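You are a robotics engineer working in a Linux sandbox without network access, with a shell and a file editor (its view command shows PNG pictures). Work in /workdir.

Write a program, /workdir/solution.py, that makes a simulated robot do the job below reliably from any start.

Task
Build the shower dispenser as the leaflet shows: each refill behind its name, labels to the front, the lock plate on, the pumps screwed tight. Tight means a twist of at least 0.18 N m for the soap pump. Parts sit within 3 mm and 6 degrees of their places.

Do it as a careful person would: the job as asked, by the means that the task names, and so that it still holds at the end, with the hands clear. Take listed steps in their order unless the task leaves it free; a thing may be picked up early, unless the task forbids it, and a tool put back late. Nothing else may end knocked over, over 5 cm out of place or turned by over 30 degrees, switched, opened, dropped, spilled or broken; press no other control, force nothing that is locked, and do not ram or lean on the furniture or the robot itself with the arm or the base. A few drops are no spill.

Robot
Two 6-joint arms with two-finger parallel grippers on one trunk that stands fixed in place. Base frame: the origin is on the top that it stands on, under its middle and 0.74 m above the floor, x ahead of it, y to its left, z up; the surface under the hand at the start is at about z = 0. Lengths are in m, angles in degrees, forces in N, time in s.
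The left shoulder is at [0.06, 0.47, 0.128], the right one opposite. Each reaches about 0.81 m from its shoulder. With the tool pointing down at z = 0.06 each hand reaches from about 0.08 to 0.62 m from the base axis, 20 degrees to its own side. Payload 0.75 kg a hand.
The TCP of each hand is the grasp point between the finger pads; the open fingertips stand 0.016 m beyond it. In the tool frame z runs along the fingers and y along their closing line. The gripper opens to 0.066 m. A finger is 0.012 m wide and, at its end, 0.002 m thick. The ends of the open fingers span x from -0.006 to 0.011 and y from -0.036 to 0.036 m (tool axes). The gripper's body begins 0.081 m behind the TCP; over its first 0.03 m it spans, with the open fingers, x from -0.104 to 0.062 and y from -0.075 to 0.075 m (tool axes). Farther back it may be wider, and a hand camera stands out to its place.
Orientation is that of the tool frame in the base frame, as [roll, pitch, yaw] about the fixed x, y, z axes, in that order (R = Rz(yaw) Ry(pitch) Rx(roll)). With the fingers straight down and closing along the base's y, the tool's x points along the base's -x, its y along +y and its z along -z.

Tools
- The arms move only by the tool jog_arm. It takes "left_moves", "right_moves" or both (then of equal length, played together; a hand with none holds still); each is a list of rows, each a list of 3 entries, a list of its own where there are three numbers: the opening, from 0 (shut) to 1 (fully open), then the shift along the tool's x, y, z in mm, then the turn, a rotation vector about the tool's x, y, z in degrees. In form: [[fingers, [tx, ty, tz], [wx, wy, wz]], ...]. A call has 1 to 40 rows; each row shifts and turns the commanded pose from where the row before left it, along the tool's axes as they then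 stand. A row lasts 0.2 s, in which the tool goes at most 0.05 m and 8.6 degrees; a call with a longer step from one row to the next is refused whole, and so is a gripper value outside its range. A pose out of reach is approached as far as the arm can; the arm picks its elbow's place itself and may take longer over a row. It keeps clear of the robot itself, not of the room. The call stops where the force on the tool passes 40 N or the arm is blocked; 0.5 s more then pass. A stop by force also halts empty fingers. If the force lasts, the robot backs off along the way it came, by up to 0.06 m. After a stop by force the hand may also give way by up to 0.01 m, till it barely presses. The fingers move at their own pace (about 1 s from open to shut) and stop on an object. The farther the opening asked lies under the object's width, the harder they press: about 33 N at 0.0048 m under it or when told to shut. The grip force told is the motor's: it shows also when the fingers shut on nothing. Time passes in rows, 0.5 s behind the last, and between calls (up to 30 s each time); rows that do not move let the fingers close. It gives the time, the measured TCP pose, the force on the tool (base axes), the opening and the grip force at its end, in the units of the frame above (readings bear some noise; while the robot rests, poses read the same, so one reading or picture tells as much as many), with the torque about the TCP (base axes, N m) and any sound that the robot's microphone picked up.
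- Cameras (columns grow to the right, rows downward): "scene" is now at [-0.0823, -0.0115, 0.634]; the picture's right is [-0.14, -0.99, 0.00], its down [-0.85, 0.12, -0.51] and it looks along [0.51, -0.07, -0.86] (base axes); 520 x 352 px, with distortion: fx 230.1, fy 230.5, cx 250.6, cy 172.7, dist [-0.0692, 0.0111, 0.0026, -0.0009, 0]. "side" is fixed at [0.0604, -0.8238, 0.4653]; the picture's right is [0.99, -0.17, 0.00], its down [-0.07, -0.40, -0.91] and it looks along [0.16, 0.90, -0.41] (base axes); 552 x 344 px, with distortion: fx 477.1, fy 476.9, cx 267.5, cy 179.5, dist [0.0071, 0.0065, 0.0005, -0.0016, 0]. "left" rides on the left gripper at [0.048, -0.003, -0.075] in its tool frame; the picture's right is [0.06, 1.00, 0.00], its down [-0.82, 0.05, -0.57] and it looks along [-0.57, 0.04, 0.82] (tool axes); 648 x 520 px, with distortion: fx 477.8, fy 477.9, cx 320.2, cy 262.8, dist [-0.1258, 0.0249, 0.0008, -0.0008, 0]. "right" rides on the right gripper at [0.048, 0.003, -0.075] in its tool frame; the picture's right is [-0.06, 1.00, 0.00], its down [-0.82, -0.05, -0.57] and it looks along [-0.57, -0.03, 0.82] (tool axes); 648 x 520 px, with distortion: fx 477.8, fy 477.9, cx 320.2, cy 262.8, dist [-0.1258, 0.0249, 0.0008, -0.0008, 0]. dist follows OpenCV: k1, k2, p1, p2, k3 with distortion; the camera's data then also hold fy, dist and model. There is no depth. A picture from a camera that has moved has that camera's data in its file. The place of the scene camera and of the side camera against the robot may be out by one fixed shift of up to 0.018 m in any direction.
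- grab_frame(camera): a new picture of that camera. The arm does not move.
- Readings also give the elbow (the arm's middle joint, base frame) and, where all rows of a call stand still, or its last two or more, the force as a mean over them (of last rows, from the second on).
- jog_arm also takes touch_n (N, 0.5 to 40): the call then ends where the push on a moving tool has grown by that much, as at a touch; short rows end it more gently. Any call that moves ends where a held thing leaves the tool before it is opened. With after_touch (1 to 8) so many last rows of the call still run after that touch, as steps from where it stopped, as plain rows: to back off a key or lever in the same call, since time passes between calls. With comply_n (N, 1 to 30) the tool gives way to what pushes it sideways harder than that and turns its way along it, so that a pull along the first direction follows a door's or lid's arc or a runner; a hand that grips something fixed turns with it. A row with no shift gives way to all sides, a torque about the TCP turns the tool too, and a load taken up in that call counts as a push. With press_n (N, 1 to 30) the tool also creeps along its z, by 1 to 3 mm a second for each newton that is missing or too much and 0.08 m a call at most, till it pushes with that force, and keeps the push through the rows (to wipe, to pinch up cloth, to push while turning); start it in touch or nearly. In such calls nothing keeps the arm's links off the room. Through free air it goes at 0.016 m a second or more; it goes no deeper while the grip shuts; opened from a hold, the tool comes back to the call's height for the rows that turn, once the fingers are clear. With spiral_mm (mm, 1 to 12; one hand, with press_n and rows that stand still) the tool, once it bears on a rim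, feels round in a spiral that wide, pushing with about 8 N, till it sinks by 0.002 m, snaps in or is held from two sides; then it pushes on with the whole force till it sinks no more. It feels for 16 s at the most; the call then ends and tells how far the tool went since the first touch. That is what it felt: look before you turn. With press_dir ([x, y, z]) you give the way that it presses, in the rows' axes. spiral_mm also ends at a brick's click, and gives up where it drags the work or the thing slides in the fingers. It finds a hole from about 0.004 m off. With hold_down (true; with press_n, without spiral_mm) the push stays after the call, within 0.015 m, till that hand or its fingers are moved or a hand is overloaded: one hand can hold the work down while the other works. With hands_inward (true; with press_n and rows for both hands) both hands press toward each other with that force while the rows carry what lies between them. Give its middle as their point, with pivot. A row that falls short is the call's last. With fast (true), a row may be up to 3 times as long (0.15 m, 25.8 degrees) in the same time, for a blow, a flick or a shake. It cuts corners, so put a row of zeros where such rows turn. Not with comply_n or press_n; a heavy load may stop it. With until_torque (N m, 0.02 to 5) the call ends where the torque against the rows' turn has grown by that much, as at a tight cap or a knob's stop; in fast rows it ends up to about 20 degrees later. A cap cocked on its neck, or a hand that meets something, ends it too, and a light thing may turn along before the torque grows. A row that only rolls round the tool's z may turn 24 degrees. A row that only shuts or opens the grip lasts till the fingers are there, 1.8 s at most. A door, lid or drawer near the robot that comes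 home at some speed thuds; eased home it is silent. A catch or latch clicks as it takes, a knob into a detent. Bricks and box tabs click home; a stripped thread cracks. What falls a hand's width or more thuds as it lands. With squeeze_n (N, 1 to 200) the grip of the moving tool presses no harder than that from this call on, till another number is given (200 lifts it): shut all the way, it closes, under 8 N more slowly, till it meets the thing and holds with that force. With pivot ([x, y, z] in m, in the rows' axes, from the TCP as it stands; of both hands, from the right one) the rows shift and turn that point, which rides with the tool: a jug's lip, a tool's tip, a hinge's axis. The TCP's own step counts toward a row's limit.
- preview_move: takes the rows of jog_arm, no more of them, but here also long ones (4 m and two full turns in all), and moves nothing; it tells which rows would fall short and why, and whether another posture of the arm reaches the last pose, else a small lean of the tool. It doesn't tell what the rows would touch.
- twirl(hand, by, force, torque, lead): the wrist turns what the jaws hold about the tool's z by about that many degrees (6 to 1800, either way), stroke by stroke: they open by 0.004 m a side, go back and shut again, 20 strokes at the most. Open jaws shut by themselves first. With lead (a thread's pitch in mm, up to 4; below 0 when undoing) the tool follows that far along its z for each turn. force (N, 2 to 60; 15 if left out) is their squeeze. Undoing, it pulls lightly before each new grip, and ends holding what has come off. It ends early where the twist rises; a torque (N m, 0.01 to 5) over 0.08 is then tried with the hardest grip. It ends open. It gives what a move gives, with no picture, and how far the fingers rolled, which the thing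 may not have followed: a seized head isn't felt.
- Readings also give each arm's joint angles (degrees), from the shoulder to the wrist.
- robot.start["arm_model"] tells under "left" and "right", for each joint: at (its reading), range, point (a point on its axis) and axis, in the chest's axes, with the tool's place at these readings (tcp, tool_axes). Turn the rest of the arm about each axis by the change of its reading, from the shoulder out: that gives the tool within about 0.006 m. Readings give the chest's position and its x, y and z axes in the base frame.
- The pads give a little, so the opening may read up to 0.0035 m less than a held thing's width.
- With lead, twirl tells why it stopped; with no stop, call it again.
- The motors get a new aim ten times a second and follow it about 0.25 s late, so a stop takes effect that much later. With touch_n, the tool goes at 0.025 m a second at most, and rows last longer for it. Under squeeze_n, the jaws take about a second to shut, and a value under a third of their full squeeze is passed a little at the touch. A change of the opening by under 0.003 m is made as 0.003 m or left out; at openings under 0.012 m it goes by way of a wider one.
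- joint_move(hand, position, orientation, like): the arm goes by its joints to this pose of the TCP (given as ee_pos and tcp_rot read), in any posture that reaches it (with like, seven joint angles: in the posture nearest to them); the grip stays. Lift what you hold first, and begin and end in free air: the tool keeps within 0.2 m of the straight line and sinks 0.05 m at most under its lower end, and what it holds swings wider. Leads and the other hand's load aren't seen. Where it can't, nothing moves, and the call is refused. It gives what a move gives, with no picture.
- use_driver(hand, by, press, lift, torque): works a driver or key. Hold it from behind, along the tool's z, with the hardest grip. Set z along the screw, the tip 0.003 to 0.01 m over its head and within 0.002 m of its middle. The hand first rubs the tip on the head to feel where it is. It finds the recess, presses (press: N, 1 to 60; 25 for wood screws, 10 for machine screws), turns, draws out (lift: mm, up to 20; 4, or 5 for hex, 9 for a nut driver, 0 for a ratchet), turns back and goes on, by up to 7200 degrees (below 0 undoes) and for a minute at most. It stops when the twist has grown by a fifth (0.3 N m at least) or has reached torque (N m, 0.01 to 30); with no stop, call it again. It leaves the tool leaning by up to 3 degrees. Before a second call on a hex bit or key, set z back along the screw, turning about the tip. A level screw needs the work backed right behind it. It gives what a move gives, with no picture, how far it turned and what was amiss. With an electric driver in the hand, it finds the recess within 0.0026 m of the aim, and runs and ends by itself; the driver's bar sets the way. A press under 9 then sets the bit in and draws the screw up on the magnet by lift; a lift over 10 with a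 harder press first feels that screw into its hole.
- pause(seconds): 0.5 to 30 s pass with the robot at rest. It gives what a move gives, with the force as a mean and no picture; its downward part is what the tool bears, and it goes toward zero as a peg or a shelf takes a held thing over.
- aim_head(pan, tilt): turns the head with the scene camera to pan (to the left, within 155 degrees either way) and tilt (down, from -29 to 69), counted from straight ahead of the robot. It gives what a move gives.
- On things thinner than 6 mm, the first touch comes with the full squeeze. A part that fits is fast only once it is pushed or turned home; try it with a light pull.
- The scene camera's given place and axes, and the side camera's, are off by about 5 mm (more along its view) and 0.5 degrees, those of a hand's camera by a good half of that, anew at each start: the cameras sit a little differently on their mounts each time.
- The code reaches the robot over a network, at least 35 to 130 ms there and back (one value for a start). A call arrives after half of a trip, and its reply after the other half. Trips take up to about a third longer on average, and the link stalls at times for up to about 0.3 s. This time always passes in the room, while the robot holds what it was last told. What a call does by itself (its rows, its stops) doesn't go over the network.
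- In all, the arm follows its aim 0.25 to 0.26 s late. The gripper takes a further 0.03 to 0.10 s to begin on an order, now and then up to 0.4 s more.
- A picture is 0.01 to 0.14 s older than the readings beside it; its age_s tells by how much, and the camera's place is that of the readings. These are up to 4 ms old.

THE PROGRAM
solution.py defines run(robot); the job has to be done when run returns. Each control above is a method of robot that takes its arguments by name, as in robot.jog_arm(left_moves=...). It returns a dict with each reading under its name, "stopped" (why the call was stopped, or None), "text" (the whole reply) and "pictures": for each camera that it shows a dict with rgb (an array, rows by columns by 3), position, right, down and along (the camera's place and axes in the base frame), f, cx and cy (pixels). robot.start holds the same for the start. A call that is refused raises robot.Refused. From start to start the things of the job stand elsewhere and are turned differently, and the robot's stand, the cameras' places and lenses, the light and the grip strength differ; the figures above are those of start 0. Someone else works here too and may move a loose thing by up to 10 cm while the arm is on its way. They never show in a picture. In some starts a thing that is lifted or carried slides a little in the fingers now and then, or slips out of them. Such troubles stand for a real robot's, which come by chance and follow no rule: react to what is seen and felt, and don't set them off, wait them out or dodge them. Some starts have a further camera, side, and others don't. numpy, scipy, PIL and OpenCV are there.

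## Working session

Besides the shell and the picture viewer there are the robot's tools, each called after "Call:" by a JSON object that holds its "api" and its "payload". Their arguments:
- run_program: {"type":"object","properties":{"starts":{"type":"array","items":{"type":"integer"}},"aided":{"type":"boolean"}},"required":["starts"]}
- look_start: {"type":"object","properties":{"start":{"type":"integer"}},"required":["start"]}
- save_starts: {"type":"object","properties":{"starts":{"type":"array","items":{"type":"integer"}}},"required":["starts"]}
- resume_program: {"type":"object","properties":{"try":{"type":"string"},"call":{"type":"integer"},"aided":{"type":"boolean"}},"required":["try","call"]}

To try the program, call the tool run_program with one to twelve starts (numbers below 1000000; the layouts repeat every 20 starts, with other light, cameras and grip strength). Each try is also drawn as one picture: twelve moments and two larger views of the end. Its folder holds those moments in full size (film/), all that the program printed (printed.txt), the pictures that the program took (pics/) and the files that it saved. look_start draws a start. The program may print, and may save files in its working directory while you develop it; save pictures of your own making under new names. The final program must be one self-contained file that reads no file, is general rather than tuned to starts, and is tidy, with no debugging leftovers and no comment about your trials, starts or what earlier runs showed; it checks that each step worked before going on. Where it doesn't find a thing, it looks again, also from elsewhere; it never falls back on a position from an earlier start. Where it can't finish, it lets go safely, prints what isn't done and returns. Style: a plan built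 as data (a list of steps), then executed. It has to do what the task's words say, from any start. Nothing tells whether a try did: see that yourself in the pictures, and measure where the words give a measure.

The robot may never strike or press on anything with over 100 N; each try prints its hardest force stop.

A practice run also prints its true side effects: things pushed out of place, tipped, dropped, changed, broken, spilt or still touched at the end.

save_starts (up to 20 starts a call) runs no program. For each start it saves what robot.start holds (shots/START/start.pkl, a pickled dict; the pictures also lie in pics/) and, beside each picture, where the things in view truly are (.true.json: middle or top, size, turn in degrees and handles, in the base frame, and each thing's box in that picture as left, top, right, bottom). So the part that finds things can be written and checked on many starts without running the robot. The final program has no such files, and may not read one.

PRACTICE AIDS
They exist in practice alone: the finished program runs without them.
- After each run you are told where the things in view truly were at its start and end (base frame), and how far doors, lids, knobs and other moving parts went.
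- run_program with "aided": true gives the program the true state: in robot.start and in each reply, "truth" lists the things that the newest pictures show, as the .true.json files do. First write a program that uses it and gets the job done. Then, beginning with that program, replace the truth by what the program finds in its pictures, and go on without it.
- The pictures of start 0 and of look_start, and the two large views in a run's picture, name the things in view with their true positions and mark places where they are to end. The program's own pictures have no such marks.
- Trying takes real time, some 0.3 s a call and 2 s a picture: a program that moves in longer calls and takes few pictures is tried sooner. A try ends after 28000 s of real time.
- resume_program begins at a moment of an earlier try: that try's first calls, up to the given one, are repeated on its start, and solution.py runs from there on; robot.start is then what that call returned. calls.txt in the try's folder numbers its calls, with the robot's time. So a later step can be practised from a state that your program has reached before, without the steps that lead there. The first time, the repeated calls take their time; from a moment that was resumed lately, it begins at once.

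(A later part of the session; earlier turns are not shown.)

View /workdir/tmp/a.png

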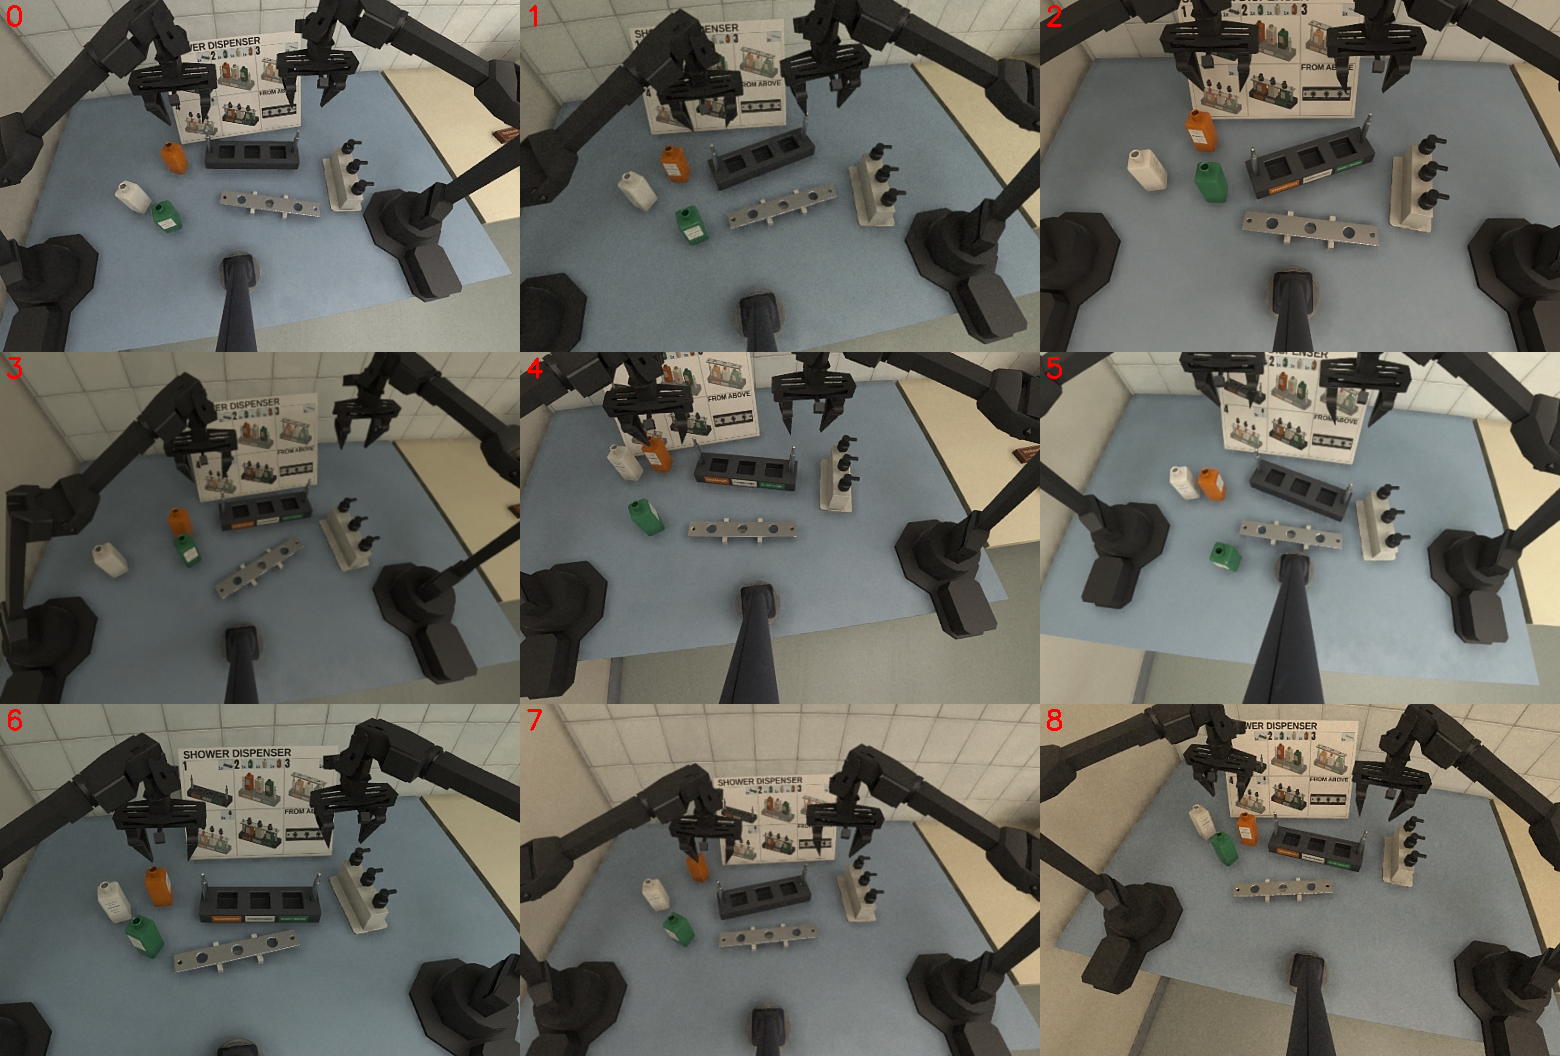

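View /workdir/tmp/b.png

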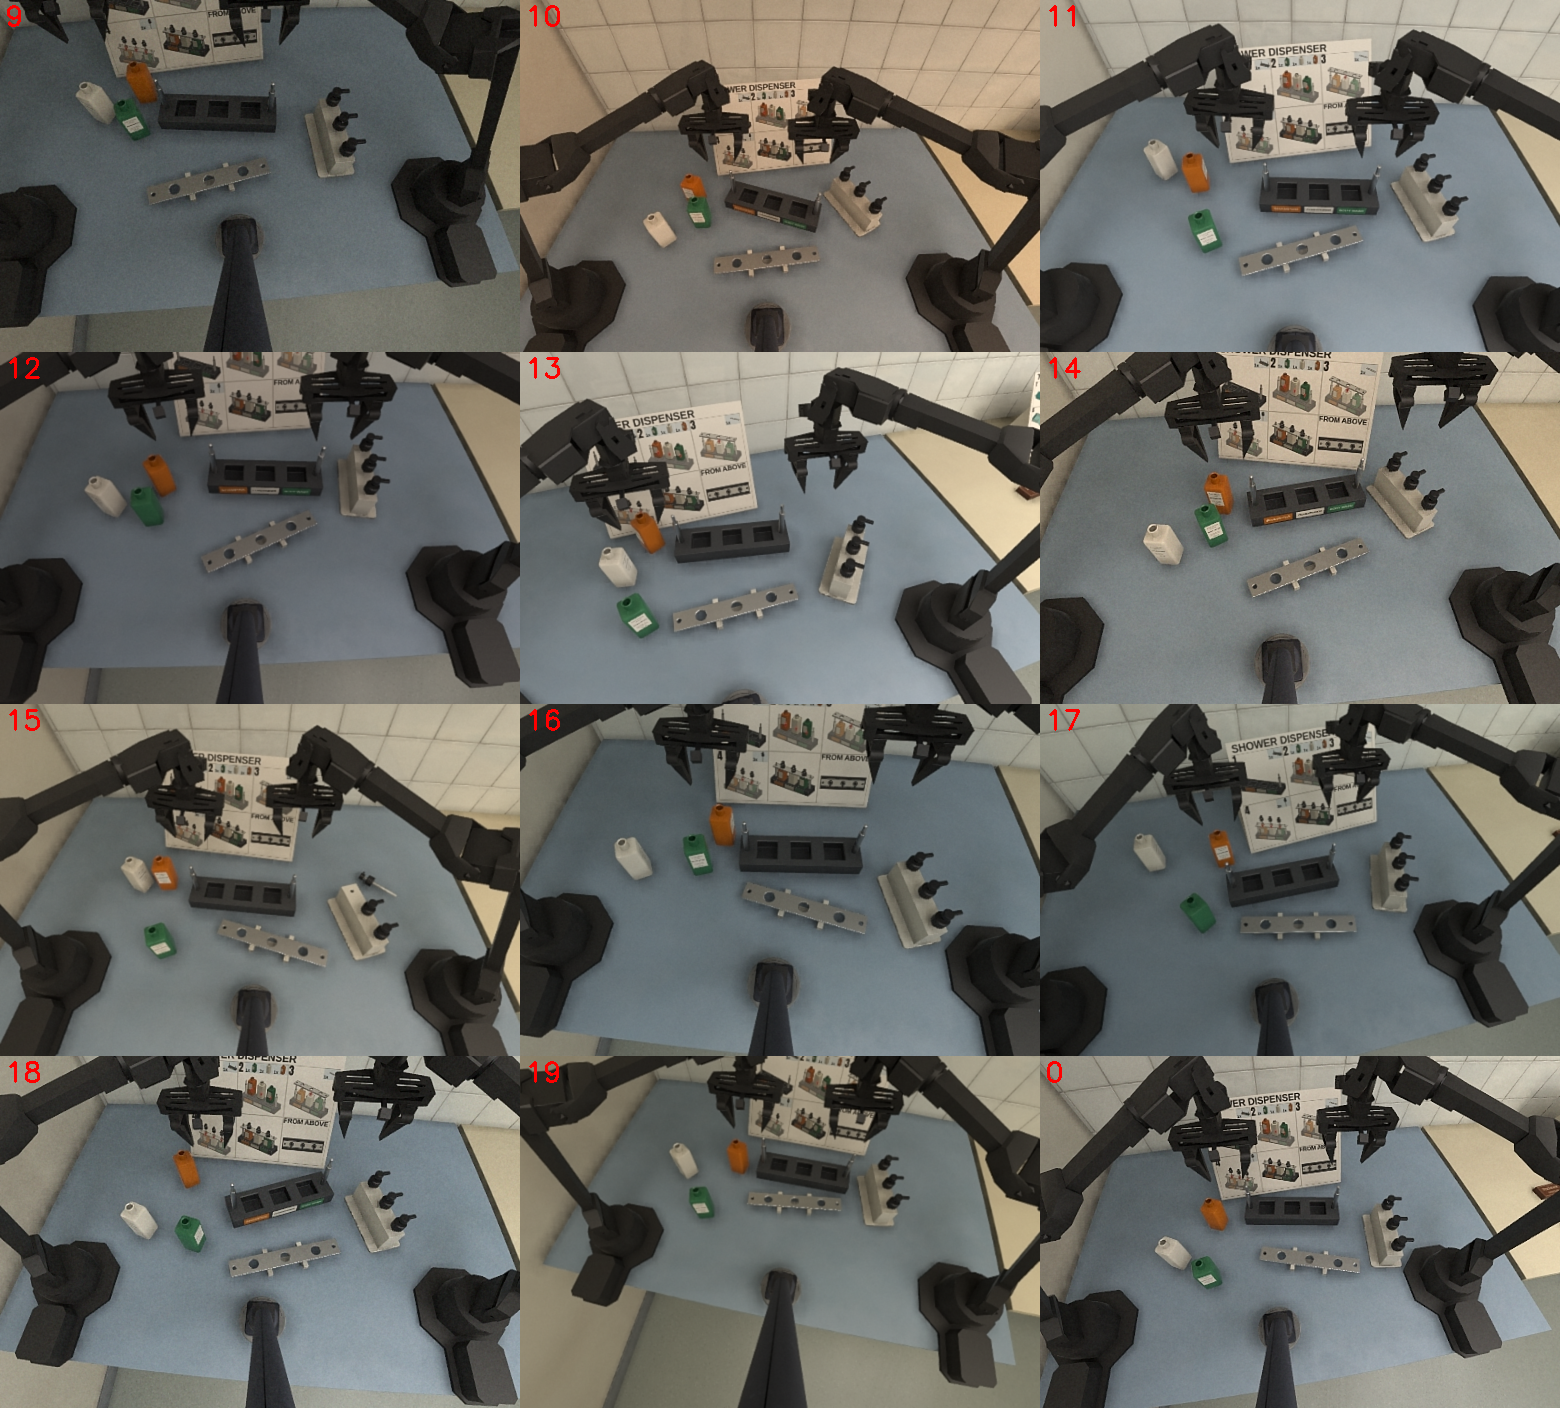

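```bash
cd /workdir; python3 -c "
import json
for i in range(20):
    t=json.load(open(f'shots/{i}/pics/000_scene.true.json'))['things']
    print('---',i)
    for o in t: print('  ',o['name'][:12].ljust(12),o['centre'],o['size'],o['yaw'],o['tilt'])
"
```

```text
--- 0
   dispenser ho [0.342, -0.083, 0.07] [0.29, 0.084, 0.14] 81.0 0
   shampoo refi [0.343, 0.152, 0.06] [0.048, 0.048, 0.119] 67.0 0
   conditioner  [0.23, 0.263, 0.06] [0.048, 0.048, 0.119] 62.0 0
   body wash re [0.16, 0.169, 0.06] [0.048, 0.048, 0.119] -78.0 0
   lock plate   [0.171, -0.106, 0.019] [0.28, 0.042, 0.006] -107.0 0
   soap pump    [0.144, -0.335, 0.07] [0.031, 0.044, 0.116] -9.0 2
   soap pump    [0.207, -0.346, 0.07] [0.031, 0.044, 0.116] -9.0 2
   soap pump    [0.273, -0.356, 0.07] [0.031, 0.044, 0.116] -9.0 2
   pump stand   [0.21, -0.338, 0.037] [0.09, 0.18, 0.074] -99.0 0
   plate rest   [0.171, -0.106, 0.008] [0.102, 0.068, 0.016] -107.0 0
   leaflet      [0.539, -0.061, 0.133] [0.42, 0.193, 0.265] -87.0 0
--- 1
   dispenser ho [0.397, -0.069, 0.07] [0.29, 0.084, 0.14] 105.0 0
   shampoo refi [0.389, 0.162, 0.06] [0.048, 0.048, 0.119] -103.0 0
   conditioner  [0.324, 0.255, 0.06] [0.048, 0.048, 0.119] -127.0 0
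   body wash re [0.208, 0.122, 0.06] [0.048, 0.048, 0.119] -76.0 0
   lock plate   [0.24, -0.097, 0.019] [0.28, 0.042, 0.006] -82.0 0
   soap pump    [0.172, -0.327, 0.07] [0.031, 0.044, 0.116] -11.0 2
   soap pump    [0.235, -0.339, 0.07] [0.031, 0.044, 0.116] -11.0 2
   soap pump    [0.3, -0.351, 0.07] [0.031, 0.044, 0.116] -11.0 2
   plate rest   [0.24, -0.097, 0.008] [0.102, 0.068, 0.016] -82.0 0
   pump stand   [0.238, -0.331, 0.037] [0.09, 0.18, 0.074] -101.0 0
   leaflet      [0.638, 0.036, 0.133] [0.42, 0.193, 0.265] -95.0 0
--- 2
   dispenser ho [0.294, -0.037, 0.07] [0.29, 0.084, 0.14] -69.0 0
   shampoo refi [0.355, 0.219, 0.06] [0.048, 0.048, 0.119] -98.0 0
   conditioner  [0.247, 0.323, 0.06] [0.048, 0.048, 0.119] 10.0 0
   body wash re [0.218, 0.175, 0.06] [0.048, 0.048, 0.119] 180.0 0
   lock plate   [0.132, -0.034, 0.019] [0.28, 0.042, 0.006] -96.0 0
   soap pump    [0.16, -0.262, 0.07] [0.031, 0.044, 0.116] -11.0 2
   soap pump    [0.223, -0.275, 0.07] [0.031, 0.044, 0.116] -12.0 2
   soap pump    [0.288, -0.288, 0.07] [0.031, 0.044, 0.116] -12.0 2
   leaflet      [0.532, 0.057, 0.133] [0.42, 0.193, 0.265] -89.0 0
   pump stand   [0.226, -0.267, 0.037] [0.09, 0.18, 0.074] -102.0 0
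   plate rest   [0.132, -0.034, 0.008] [0.102, 0.068, 0.016] -96.0 0
--- 3
   dispenser ho [0.385, -0.108, 0.07] [0.29, 0.084, 0.14] -85.0 0
   shampoo refi [0.338, 0.151, 0.06] [0.048, 0.048, 0.119] 82.0 0
   conditioner  [0.24, 0.338, 0.06] [0.048, 0.048, 0.119] 25.0 0
   body wash re [0.249, 0.128, 0.06] [0.048, 0.048, 0.119] -58.0 0
   lock plate   [0.198, -0.072, 0.019] [0.28, 0.042, 0.006] -62.0 0
   soap pump    [0.191, -0.347, 0.07] [0.031, 0.044, 0.116] 7.0 2
   soap pump    [0.255, -0.34, 0.07] [0.031, 0.044, 0.116] 7.0 2
   soap pump    [0.32, -0.332, 0.07] [0.031, 0.044, 0.116] 7.0 2
   pump stand   [0.255, -0.331, 0.037] [0.09, 0.18, 0.074] -83.0 0
   plate rest   [0.198, -0.072, 0.008] [0.102, 0.068, 0.016] -62.0 0
   leaflet      [0.573, -0.097, 0.133] [0.42, 0.193, 0.265] -84.0 0
--- 4
   dispenser ho [0.379, -0.006, 0.07] [0.29, 0.084, 0.14] -104.0 0
   shampoo refi [0.45, 0.247, 0.06] [0.048, 0.048, 0.119] -105.0 0
   conditioner  [0.432, 0.339, 0.06] [0.048, 0.048, 0.119] -106.0 0
   body wash re [0.242, 0.259, 0.06] [0.048, 0.048, 0.119] 20.0 0
   lock plate   [0.194, 0.021, 0.019] [0.28, 0.042, 0.006] -97.0 0
   soap pump    [0.246, -0.251, 0.07] [0.031, 0.044, 0.116] -14.0 2
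   soap pump    [0.309, -0.266, 0.07] [0.031, 0.044, 0.116] -14.0 2
   soap pump    [0.373, -0.282, 0.07] [0.031, 0.044, 0.116] -14.0 2
   pump stand   [0.311, -0.259, 0.037] [0.09, 0.18, 0.074] -104.0 0
   plate rest   [0.194, 0.021, 0.008] [0.102, 0.068, 0.016] -97.0 0
   leaflet      [0.613, 0.157, 0.133] [0.42, 0.193, 0.265] -86.0 0
--- 5
   dispenser ho [0.24, 0.003, 0.07] [0.29, 0.084, 0.14] 72.0 0
   shampoo refi [0.216, 0.25, 0.06] [0.048, 0.048, 0.119] 0.0 0
   conditioner  [0.215, 0.331, 0.06] [0.048, 0.048, 0.119] -75.0 0
   body wash re [0.014, 0.17, 0.06] [0.048, 0.048, 0.119] -100.0 0
   lock plate   [0.101, 0.018, 0.019] [0.28, 0.042, 0.006] -93.0 0
   soap pump    [0.08, -0.233, 0.07] [0.031, 0.044, 0.116] 6.0 2
   soap pump    [0.143, -0.226, 0.07] [0.031, 0.044, 0.116] 6.0 2
   soap pump    [0.209, -0.219, 0.07] [0.031, 0.044, 0.116] 6.0 2
   leaflet      [0.467, 0.048, 0.133] [0.42, 0.193, 0.265] -93.0 0
   pump stand   [0.143, -0.218, 0.037] [0.09, 0.18, 0.074] -84.0 0
   plate rest   [0.101, 0.018, 0.008] [0.102, 0.068, 0.016] -93.0 0
--- 6
   dispenser ho [0.351, -0.079, 0.07] [0.29, 0.084, 0.14] -96.0 0
   shampoo refi [0.407, 0.166, 0.06] [0.048, 0.048, 0.119] 2.0 0
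   conditioner  [0.371, 0.271, 0.06] [0.048, 0.048, 0.119] -75.0 0
   body wash re [0.27, 0.185, 0.06] [0.048, 0.048, 0.119] -120.0 0
   lock plate   [0.234, -0.015, 0.019] [0.28, 0.042, 0.006] -83.0 0
   soap pump    [0.281, -0.345, 0.07] [0.031, 0.044, 0.116] 5.0 2
   soap pump    [0.345, -0.339, 0.07] [0.031, 0.044, 0.116] 5.0 2
   soap pump    [0.411, -0.333, 0.07] [0.031, 0.044, 0.116] 5.0 2
   pump stand   [0.345, -0.331, 0.037] [0.09, 0.18, 0.074] -85.0 0
   plate rest   [0.234, -0.015, 0.008] [0.102, 0.068, 0.016] -83.0 0
   leaflet      [0.622, -0.108, 0.133] [0.42, 0.193, 0.265] -94.0 0
--- 7
   dispenser ho [0.363, 0.008, 0.07] [0.29, 0.084, 0.14] 103.0 0
   shampoo refi [0.468, 0.231, 0.06] [0.048, 0.048, 0.119] 163.0 0
   conditioner  [0.355, 0.342, 0.06] [0.048, 0.048, 0.119] -75.0 0
   body wash re [0.236, 0.242, 0.06] [0.048, 0.048, 0.119] -117.0 0
   lock plate   [0.23, -0.005, 0.019] [0.28, 0.042, 0.006] -85.0 0
   soap pump    [0.299, -0.301, 0.07] [0.031, 0.044, 0.116] 0.0 2
   soap pump    [0.363, -0.301, 0.07] [0.031, 0.044, 0.116] 0.0 2
   soap pump    [0.43, -0.302, 0.07] [0.031, 0.044, 0.116] 0.0 2
   pump stand   [0.364, -0.293, 0.037] [0.09, 0.18, 0.074] -90.0 0
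   plate rest   [0.23, -0.005, 0.008] [0.102, 0.068, 0.016] -85.0 0
   leaflet      [0.625, -0.045, 0.133] [0.42, 0.193, 0.265] -88.0 0
--- 8
   dispenser ho [0.374, 0.03, 0.07] [0.29, 0.084, 0.14] -95.0 0
   shampoo refi [0.382, 0.249, 0.06] [0.048, 0.048, 0.119] -89.0 0
   conditioner  [0.386, 0.406, 0.06] [0.048, 0.048, 0.119] -32.0 0
   body wash re [0.296, 0.297, 0.06] [0.048, 0.048, 0.119] 154.0 0
   lock plate   [0.215, 0.103, 0.019] [0.28, 0.042, 0.006] -76.0 0
   soap pump    [0.323, -0.236, 0.07] [0.031, 0.044, 0.116] -3.0 2
   soap pump    [0.387, -0.239, 0.07] [0.031, 0.044, 0.116] -3.0 2
   soap pump    [0.453, -0.243, 0.07] [0.031, 0.044, 0.116] -3.0 2
   pump stand   [0.388, -0.231, 0.037] [0.09, 0.18, 0.074] -93.0 0
   plate rest   [0.215, 0.103, 0.008] [0.102, 0.068, 0.016] -76.0 0
   leaflet      [0.599, 0.159, 0.133] [0.42, 0.193, 0.265] -80.0 0
--- 9
   dispenser ho [0.32, 0.032, 0.07] [0.29, 0.084, 0.14] 83.0 0
   shampoo refi [0.406, 0.222, 0.06] [0.048, 0.048, 0.119] 94.0 0
   conditioner  [0.354, 0.33, 0.06] [0.048, 0.048, 0.119] -119.0 0
   body wash re [0.296, 0.237, 0.06] [0.048, 0.048, 0.119] -70.0 0
   lock plate   [0.14, 0.061, 0.019] [0.28, 0.042, 0.006] -79.0 0
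   soap pump    [0.158, -0.247, 0.07] [0.031, 0.044, 0.116] 2.0 2
   soap pump    [0.222, -0.245, 0.07] [0.031, 0.044, 0.116] 2.0 2
   soap pump    [0.288, -0.243, 0.07] [0.031, 0.044, 0.116] 2.0 2
   pump stand   [0.222, -0.237, 0.037] [0.09, 0.18, 0.074] -88.0 0
   plate rest   [0.14, 0.061, 0.008] [0.102, 0.068, 0.016] -79.0 0
   leaflet      [0.59, 0.115, 0.133] [0.42, 0.193, 0.265] -85.0 0
--- 10
   dispenser ho [0.327, -0.021, 0.07] [0.29, 0.084, 0.14] -109.0 0
   shampoo refi [0.368, 0.225, 0.06] [0.048, 0.048, 0.119] -108.0 0
   conditioner  [0.233, 0.294, 0.06] [0.048, 0.048, 0.119] 41.0 0
   body wash re [0.287, 0.192, 0.06] [0.048, 0.048, 0.119] -88.0 0
   lock plate   [0.158, -0.001, 0.019] [0.28, 0.042, 0.006] -84.0 0
   soap pump    [0.267, -0.307, 0.07] [0.031, 0.044, 0.116] 27.0 2
   soap pump    [0.324, -0.278, 0.07] [0.031, 0.044, 0.116] 27.0 2
   soap pump    [0.383, -0.248, 0.07] [0.031, 0.044, 0.116] 27.0 2
   pump stand   [0.321, -0.27, 0.037] [0.09, 0.18, 0.074] -63.0 0
   plate rest   [0.158, -0.001, 0.008] [0.102, 0.068, 0.016] -84.0 0
   leaflet      [0.591, -0.025, 0.133] [0.42, 0.193, 0.265] -83.0 0
--- 11
   dispenser ho [0.358, -0.05, 0.07] [0.29, 0.084, 0.14] -90.0 0
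   shampoo refi [0.396, 0.265, 0.06] [0.048, 0.048, 0.119] 11.0 0
   conditioner  [0.439, 0.371, 0.06] [0.048, 0.048, 0.119] 145.0 0
   body wash re [0.232, 0.204, 0.06] [0.048, 0.048, 0.119] -62.0 0
   lock plate   [0.211, -0.011, 0.019] [0.28, 0.042, 0.006] -71.0 0
   soap pump    [0.282, -0.34, 0.07] [0.031, 0.044, 0.116] 16.0 2
   soap pump    [0.344, -0.322, 0.07] [0.031, 0.044, 0.116] 16.0 2
   soap pump    [0.407, -0.304, 0.07] [0.031, 0.044, 0.116] 16.0 2
   pump stand   [0.342, -0.314, 0.037] [0.09, 0.18, 0.074] -74.0 0
   plate rest   [0.211, -0.011, 0.008] [0.102, 0.068, 0.016] -71.0 0
   leaflet      [0.61, 0.01, 0.133] [0.42, 0.193, 0.265] -79.0 0
--- 12
   dispenser ho [0.365, -0.058, 0.07] [0.29, 0.084, 0.14] -94.0 0
   shampoo refi [0.356, 0.206, 0.06] [0.048, 0.048, 0.119] 34.0 0
   conditioner  [0.3, 0.33, 0.06] [0.048, 0.048, 0.119] -115.0 0
   body wash re [0.267, 0.224, 0.06] [0.048, 0.048, 0.119] 98.0 0
   lock plate   [0.188, -0.039, 0.019] [0.28, 0.042, 0.006] -66.0 0
   soap pump    [0.274, -0.298, 0.07] [0.031, 0.044, 0.116] -8.0 2
   soap pump    [0.337, -0.307, 0.07] [0.031, 0.044, 0.116] -8.0 2
   soap pump    [0.403, -0.316, 0.07] [0.031, 0.044, 0.116] -8.0 2
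   pump stand   [0.339, -0.299, 0.037] [0.09, 0.18, 0.074] -98.0 0
   plate rest   [0.188, -0.039, 0.008] [0.102, 0.068, 0.016] -66.0 0
   leaflet      [0.646, -0.022, 0.133] [0.42, 0.193, 0.265] -87.0 0
--- 13
   dispenser ho [0.404, -0.056, 0.07] [0.29, 0.084, 0.14] 82.0 0
   shampoo refi [0.462, 0.152, 0.06] [0.048, 0.048, 0.119] -147.0 0
   conditioner  [0.374, 0.221, 0.06] [0.048, 0.048, 0.119] -8.0 0
   body wash re [0.239, 0.174, 0.06] [0.048, 0.048, 0.119] -70.0 0
   lock plate   [0.221, -0.031, 0.019] [0.28, 0.042, 0.006] -90.0 0
   soap pump    [0.201, -0.28, 0.07] [0.031, 0.044, 0.116] -37.0 2
   soap pump    [0.252, -0.319, 0.07] [0.031, 0.044, 0.116] -37.0 2
   soap pump    [0.305, -0.358, 0.07] [0.031, 0.044, 0.116] -37.0 2
   pump stand   [0.258, -0.313, 0.037] [0.09, 0.18, 0.074] -127.0 0
   plate rest   [0.221, -0.031, 0.008] [0.102, 0.068, 0.016] -90.0 0
   leaflet      [0.612, 0.061, 0.133] [0.42, 0.193, 0.265] -89.0 0
--- 14
   dispenser ho [0.378, -0.083, 0.07] [0.29, 0.084, 0.14] -82.0 0
   shampoo refi [0.388, 0.13, 0.06] [0.048, 0.048, 0.119] -101.0 0
   conditioner  [0.256, 0.245, 0.06] [0.048, 0.048, 0.119] -98.0 0
   body wash re [0.297, 0.143, 0.06] [0.048, 0.048, 0.119] -66.0 0
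   lock plate   [0.195, -0.073, 0.019] [0.28, 0.042, 0.006] -72.0 0
   soap pump    [0.296, -0.356, 0.07] [0.031, 0.044, 0.116] 22.0 2
   soap pump    [0.356, -0.332, 0.07] [0.031, 0.044, 0.116] 22.0 2
   soap pump    [0.417, -0.306, 0.07] [0.031, 0.044, 0.116] 22.0 2
   pump stand   [0.353, -0.324, 0.037] [0.09, 0.18, 0.074] -68.0 0
   plate rest   [0.195, -0.073, 0.008] [0.102, 0.068, 0.016] -72.0 0
   leaflet      [0.618, -0.073, 0.133] [0.42, 0.193, 0.265] -101.0 0
--- 15
   dispenser ho [0.289, 0.044, 0.07] [0.29, 0.084, 0.14] 87.0 0
   shampoo refi [0.333, 0.27, 0.06] [0.048, 0.048, 0.119] -84.0 0
   conditioner  [0.325, 0.349, 0.06] [0.048, 0.048, 0.119] -22.0 0
   body wash re [0.133, 0.232, 0.06] [0.048, 0.048, 0.119] -66.0 0
   lock plate   [0.159, -0.037, 0.019] [0.28, 0.042, 0.006] -105.0 0
   soap pump    [0.165, -0.291, 0.07] [0.031, 0.044, 0.116] 17.0 2
   soap pump    [0.227, -0.272, 0.07] [0.031, 0.044, 0.116] 17.0 2
   soap pump    [0.354, -0.354, 0.013] [0.031, 0.044, 0.116] 144.0 90
   leaflet      [0.551, 0.099, 0.133] [0.42, 0.193, 0.265] -96.0 0
   plate rest   [0.159, -0.037, 0.008] [0.102, 0.068, 0.016] -105.0 0
   pump stand   [0.225, -0.263, 0.037] [0.09, 0.18, 0.074] -73.0 0
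--- 16
   dispenser ho [0.308, -0.041, 0.07] [0.29, 0.084, 0.14] 94.0 0
   shampoo refi [0.354, 0.152, 0.06] [0.048, 0.048, 0.119] 0.0 0
   conditioner  [0.243, 0.344, 0.06] [0.048, 0.048, 0.119] 26.0 0
   body wash re [0.266, 0.195, 0.06] [0.048, 0.048, 0.119] -72.0 0
   lock plate   [0.17, -0.054, 0.019] [0.28, 0.042, 0.006] -103.0 0
   soap pump    [0.135, -0.32, 0.07] [0.031, 0.044, 0.116] 15.0 2
   soap pump    [0.197, -0.304, 0.07] [0.031, 0.044, 0.116] 15.0 2
   soap pump    [0.261, -0.287, 0.07] [0.031, 0.044, 0.116] 15.0 2
   pump stand   [0.196, -0.296, 0.037] [0.09, 0.18, 0.074] -75.0 0
   leaflet      [0.578, -0.009, 0.133] [0.42, 0.193, 0.265] -87.0 0
   plate rest   [0.17, -0.054, 0.008] [0.102, 0.068, 0.016] -103.0 0
--- 17
   dispenser ho [0.299, -0.07, 0.07] [0.29, 0.084, 0.14] 92.0 0
   shampoo refi [0.412, 0.08, 0.06] [0.048, 0.048, 0.119] -82.0 0
   conditioner  [0.438, 0.279, 0.06] [0.048, 0.048, 0.119] 4.0 0
   body wash re [0.227, 0.145, 0.06] [0.048, 0.048, 0.119] 127.0 0
   lock plate   [0.168, -0.086, 0.019] [0.28, 0.042, 0.006] -100.0 0
   soap pump    [0.187, -0.344, 0.07] [0.031, 0.044, 0.116] -18.0 2
   soap pump    [0.248, -0.364, 0.07] [0.031, 0.044, 0.116] -18.0 2
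   soap pump    [0.311, -0.384, 0.07] [0.031, 0.044, 0.116] -18.0 2
   leaflet      [0.544, -0.192, 0.133] [0.42, 0.193, 0.265] -82.0 0
   pump stand   [0.251, -0.356, 0.037] [0.09, 0.18, 0.074] -108.0 0
   plate rest   [0.168, -0.086, 0.008] [0.102, 0.068, 0.016] -100.0 0
--- 18
   dispenser ho [0.328, -0.028, 0.07] [0.29, 0.084, 0.14] -68.0 0
   shampoo refi [0.387, 0.24, 0.06] [0.048, 0.048, 0.119] 124.0 0
   conditioner  [0.213, 0.327, 0.06] [0.048, 0.048, 0.119] -110.0 0
   body wash re [0.185, 0.188, 0.06] [0.048, 0.048, 0.119] -15.0 0
   lock plate   [0.156, -0.048, 0.019] [0.28, 0.042, 0.006] -73.0 0
   soap pump    [0.23, -0.312, 0.07] [0.031, 0.044, 0.116] 18.0 2
   soap pump    [0.291, -0.293, 0.07] [0.031, 0.044, 0.116] 18.0 2
   soap pump    [0.354, -0.273, 0.07] [0.031, 0.044, 0.116] 18.0 2
   pump stand   [0.29, -0.285, 0.037] [0.09, 0.18, 0.074] -72.0 0
   leaflet      [0.569, 0.042, 0.133] [0.42, 0.193, 0.265] -93.0 0
   plate rest   [0.156, -0.048, 0.008] [0.102, 0.068, 0.016] -73.0 0
--- 19
   dispenser ho [0.376, -0.005, 0.07] [0.29, 0.084, 0.14] 89.0 0
   shampoo refi [0.368, 0.204, 0.06] [0.048, 0.048, 0.119] 169.0 0
   conditioner  [0.32, 0.368, 0.06] [0.048, 0.048, 0.119] -126.0 0
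   body wash re [0.187, 0.263, 0.06] [0.048, 0.048, 0.119] -72.0 0
   lock plate   [0.264, 0.005, 0.019] [0.28, 0.042, 0.006] -83.0 0
   soap pump    [0.269, -0.262, 0.07] [0.031, 0.044, 0.116] 10.0 2
   soap pump    [0.333, -0.25, 0.07] [0.031, 0.044, 0.116] 10.0 2
   soap pump    [0.398, -0.239, 0.07] [0.031, 0.044, 0.116] 10.0 2
   pump stand   [0.332, -0.242, 0.037] [0.09, 0.18, 0.074] -80.0 0
   plate rest   [0.264, 0.005, 0.008] [0.102, 0.068, 0.016] -83.0 0
   leaflet      [0.608, 0.001, 0.133] [0.42, 0.193, 0.265] -91.0 0
```

Call:
{"api": "look_start", "payload": {"start": 15}}

```text
time_s: 0.0
left_ee_pos: [0.3168, 0.1563, 0.2341]
left_tcp_rot: [179.1, -0.8, 179.8]
left_ft_force: [0.1, -0.8, -0.5]
left_ft_torque: [0.01, -0.03, 0.02]
left_opening: 0.066
left_finger_force: 0.0
left_joint angles: [50.7, 10.0, 0.0, 76.0, 0.1, 95.3, 50.4]
left_elbow: [0.1301, 0.3839, 0.413]
right_ee_pos: [0.3415, -0.0825, 0.2327]
right_tcp_rot: [-179.0, -0.8, -179.4]
right_ft_force: [0.1, 0.2, -0.1]
right_ft_torque: [-0.01, 0.02, 0.0]
right_opening: 0.066
right_finger_force: 0.0
right_joint angles: [53.9, 27.3, 0.0, 50.2, 0.1, 103.8, 53.4]
right_elbow: [0.1718, -0.316, 0.3669]
chest position: [-0.0, 0.0, 0.1281]
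chest axes: [[1.0, 0.0004, 0.0], [-0.0004, 1.0, 0.0], [0.0, 0.0, 1.0]]
head pan, tilt: [3.4, 54.9]
pictures: runs/002_start15/pics/000_scene.png, runs/002_start15/pics/000_right.png, runs/002_start15/pics/000_left.png, runs/002_start15/pics/000_side.png
```

```bash
cd /workdir; python3 -c "
import pickle, numpy as np, cv2
ims=[]
for i in [2,4,6,8,11,15]:
    s=pickle.load(open(f'shots/{i}/start.pkl','rb'))
    for c in ['left','right']:
        im=s['pictures'][c]['rgb'][::-1,::-1].copy(); cv2.putText(im,str(i)+c,(5,25),0,0.9,(255,0,0),2)
        ims.append(im[:,:,::-1])
cv2.imwrite('tmp/a.png',np.vstack([np.hstack(ims[r*3:r*3+3]) for r in range(4)]))
"
```

```text
(no output)
```

View /workdir/tmp/a.png

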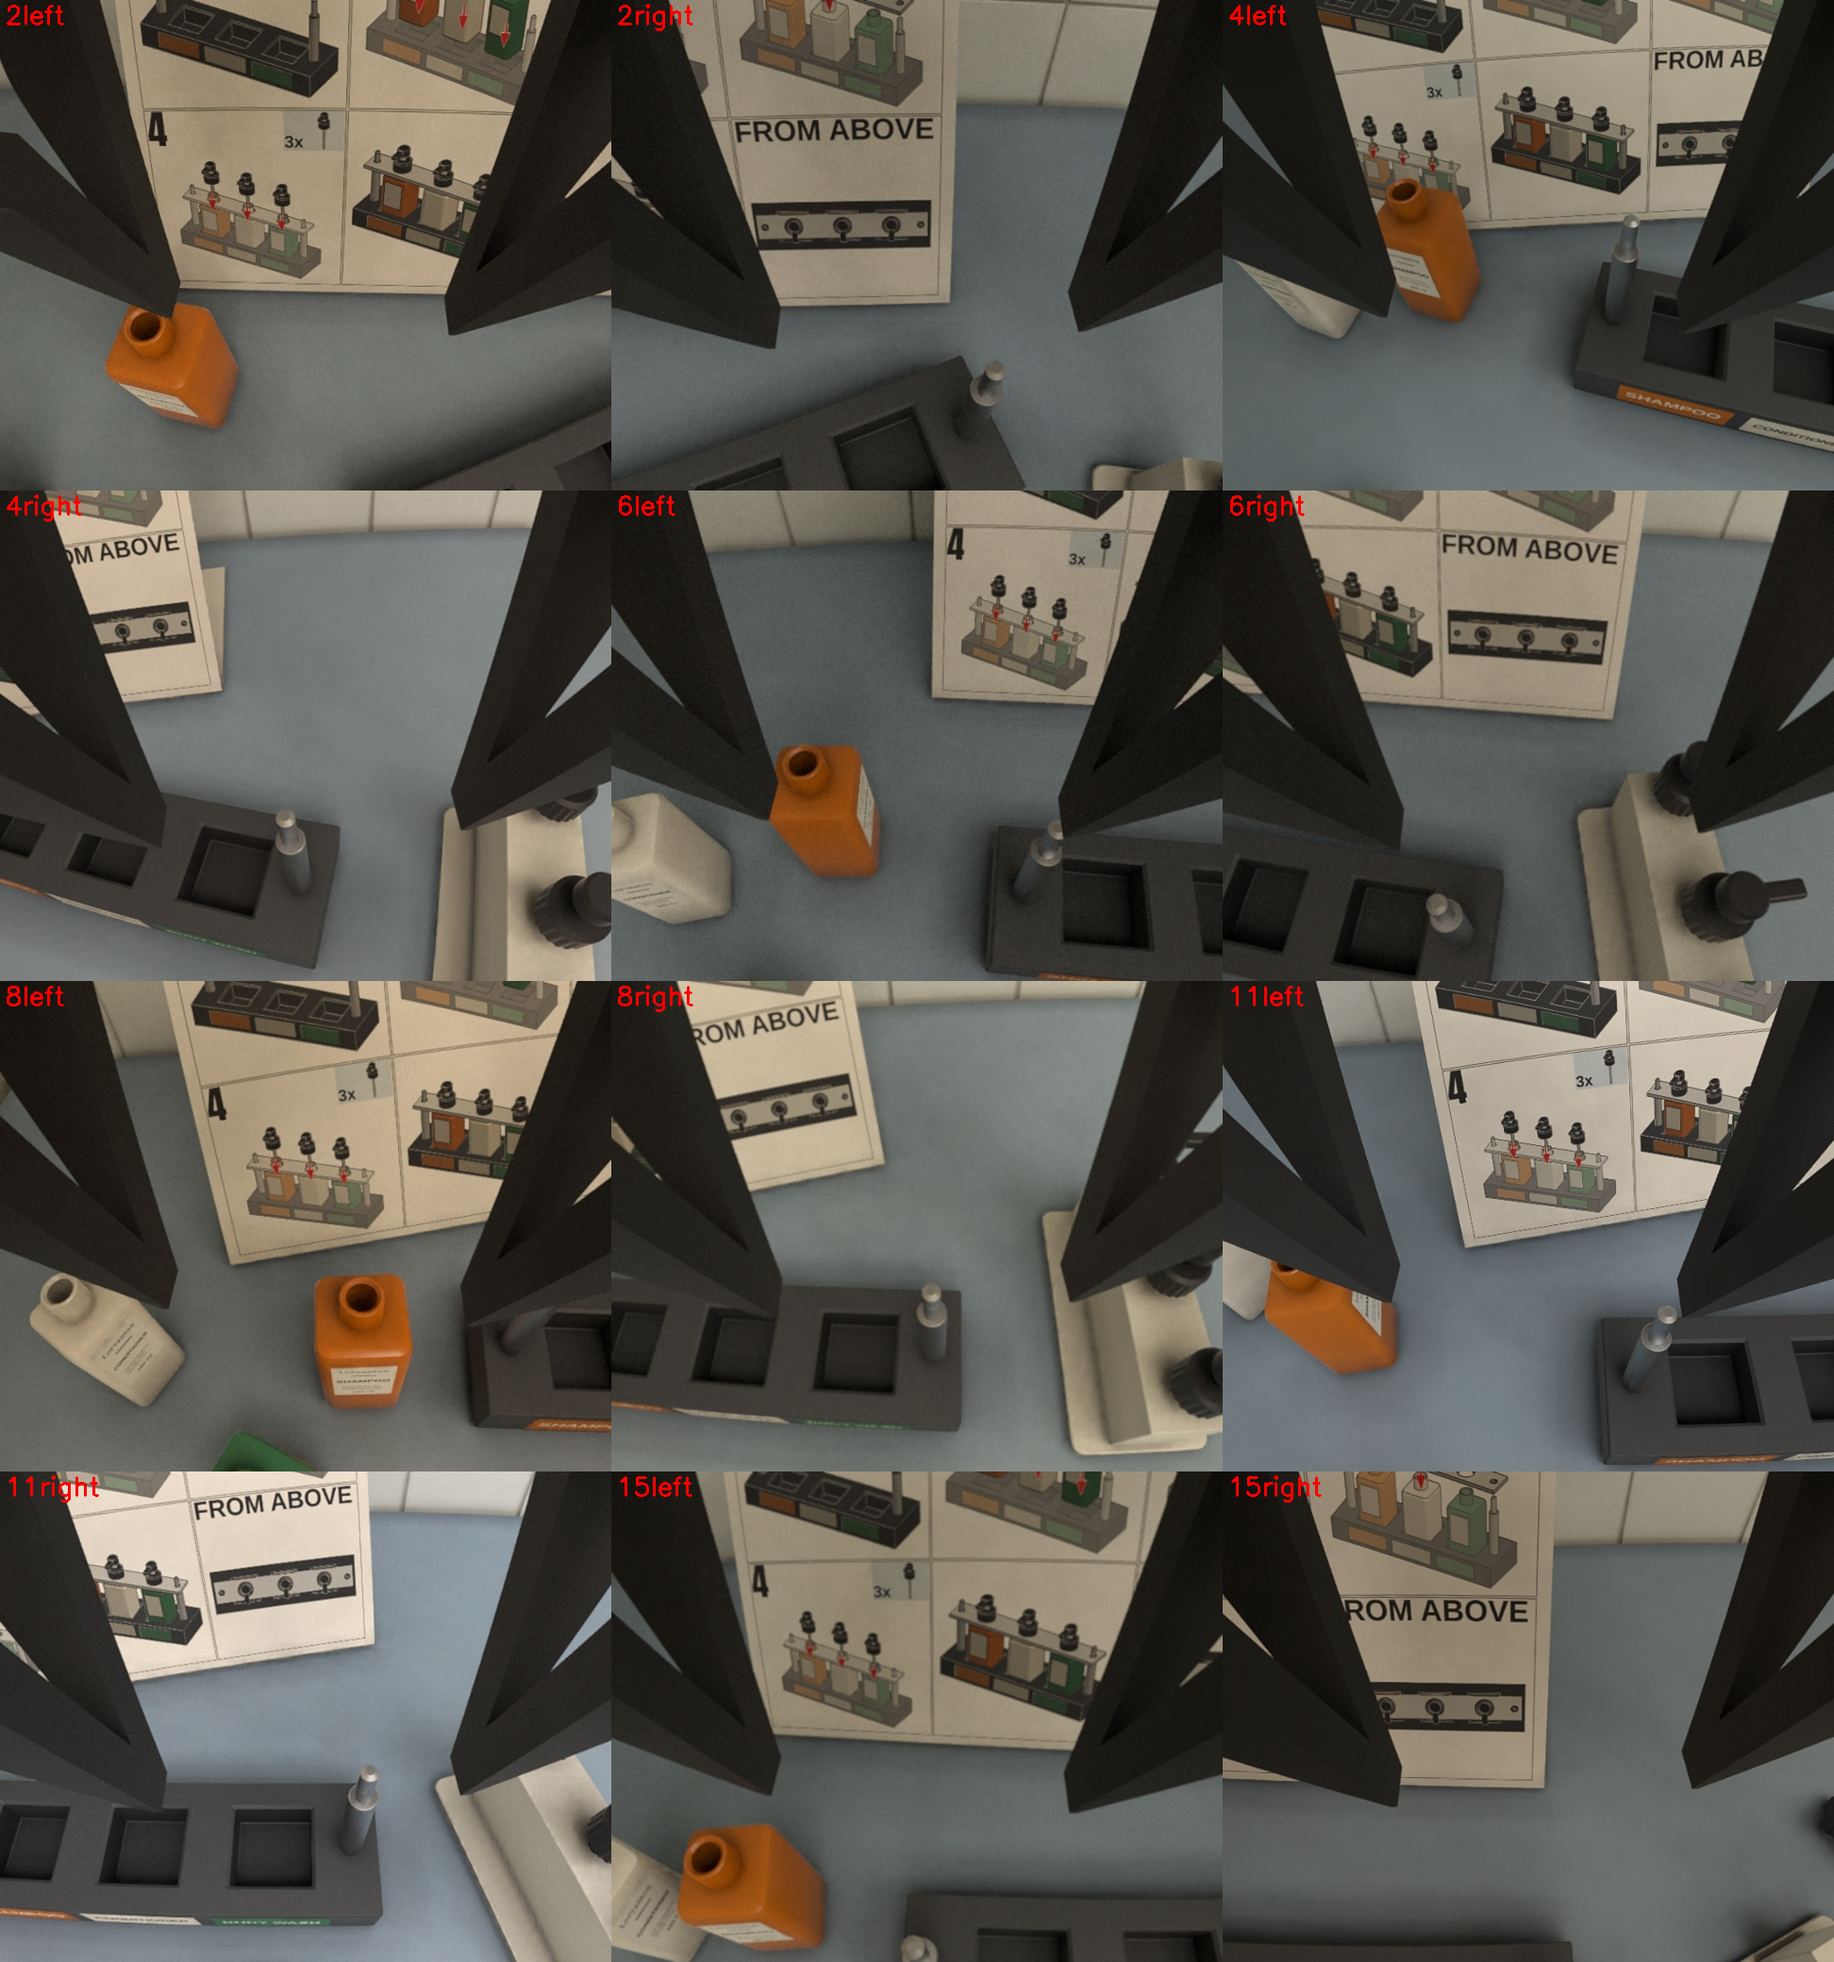

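```bash
cd /workdir; mkdir -p dev; cat > dev/base0.py <<'EOF'
import numpy as np, pickle, time, os
from scipy.spatial.transform import Rotation as Rot
def rpy(r): return Rot.from_euler('xyz', r, degrees=True).as_matrix()
def Rz(a): return Rot.from_euler('z', a, degrees=True).as_matrix()
def Ry(a): return Rot.from_euler('y', a, degrees=True).as_matrix()
def Rx(a): return Rot.from_euler('x', a, degrees=True).as_matrix()
DOWN=np.diag([-1.,1,-1])
class B:
    def __init__(s,robot):
        s.r=robot; s.last=robot.start; s.log=[('start',{},robot.start)]; s.op={'left':1,'right':1}
    def call(s,name,**k):
        t=time.time()
        o=getattr(s.r,name)(**k); s.log.append((name,k,o))
        if 'left_ee_pos' in o: s.last=o
        print(len(s.log)-1,name,'t',o.get('time_s'),'stop',o.get('stopped'),list(o.get('pictures',{})),'real %.2f'%(time.time()-t))
        return o
    def pose(s,h): return np.array(s.last[h+'_ee_pos']),rpy(s.last[h+'_tcp_rot'])
    def rows(s,h,p,R,step=0.03,ang=7):
        p0,R0=s.pose(h)
        rv=Rot.from_matrix(R0.T@R).as_rotvec(degrees=True)
        n=int(max(1,np.ceil(np.linalg.norm(p-p0)/step),np.ceil(np.linalg.norm(rv)/ang)))
        rows=[];Rc=R0
        for i in range(n):
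            rows.append([s.op[h],list(map(float,Rc.T@(p-p0)/n*1000)),list(map(float,rv/n))])
            Rc=Rc@Rot.from_rotvec(rv/n,degrees=True).as_matrix()
        return rows
    def go(s,h,p,R,it=1,**k):
        p=np.array(p,float)
        for i in range(it):
            o=s.call('jog_arm',**{h+'_moves':s.rows(h,p,R)},**k)
            p1,R1=s.pose(h)
            print('   err mm',np.round((p1-p)*1000,1),'deg',np.round(Rot.from_matrix(R1@R.T).as_rotvec(degrees=True),1),'F',o[h+'_ft_force'],o[h+'_ft_torque'],o[h+'_joint angles'])
        return o
    def save(s): pickle.dump(s.log,open('log.pkl','wb'))
EOF
cat > dev/e1.py <<'EOF'
def run(robot):
    b=B(robot)
    print(os.getcwd(), os.listdir('.'), os.cpu_count())
    try:
        T={}
        for t in robot.start['truth']:
            T.setdefault(t['name'],t)
        print(type(robot.start['truth']), list(T))
        def look(h,tgt,dist,yaw=0,tilt=0):
            # camera axis through tgt
            R=Rz(yaw)@Ry(tilt)@DOWN
            cam=np.array([0.048,0,-0.075]); al=np.array([-0.57,0,0.82])
            p=np.array(tgt)-R@(cam+al*dist)
            b.go(h,p,R,it=2)
            o=b.call('grab_frame',camera=h)
        o=b.go('right',[0.25,-0.33,0.3],DOWN,it=3)
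        print(o['text'])
        L=np.array(T['leaflet']['centre'])
        look('left',L+[-0.0,0.0,0.0],0.36,0,-25)
        look('left',L+[0.0,0.0,0.06],0.22,0,-25)
        H=np.array(T['dispenser holder']['centre'])
        look('left',[H[0],H[1],0.05],0.33,0,0)
        look('left',[H[0],H[1],0.05],0.33,20,20)
        P=np.array(T['lock plate']['centre'])
        look('left',P,0.33,0,20)
        look('left',P,0.22,0,20)
        for n in ['shampoo refill','conditioner refill','body wash refill']:
            c=np.array(T[n]['centre'])
            look('left',c+[0,0,0.03],0.22,0,0)
        b.go('left',[0.2,0.3,0.3],DOWN)
        S=np.array(T['pump stand']['centre'])
        look('right',S+[0,0,0.04],0.26,0,0)
        look('right',S+[0,0,0.04],0.26,60,0)
        look('right',S+[0,0,0.04],0.26,-60,0)
        look('right',S+[0,0,0.04],0.22,-90,0)
        b.call('grab_frame',camera='scene')
        b.call('grab_frame',camera='side')
    finally:
        b.save()
EOF
cat dev/base0.py dev/e1.py > solution.py
```

```text
(no output)
```

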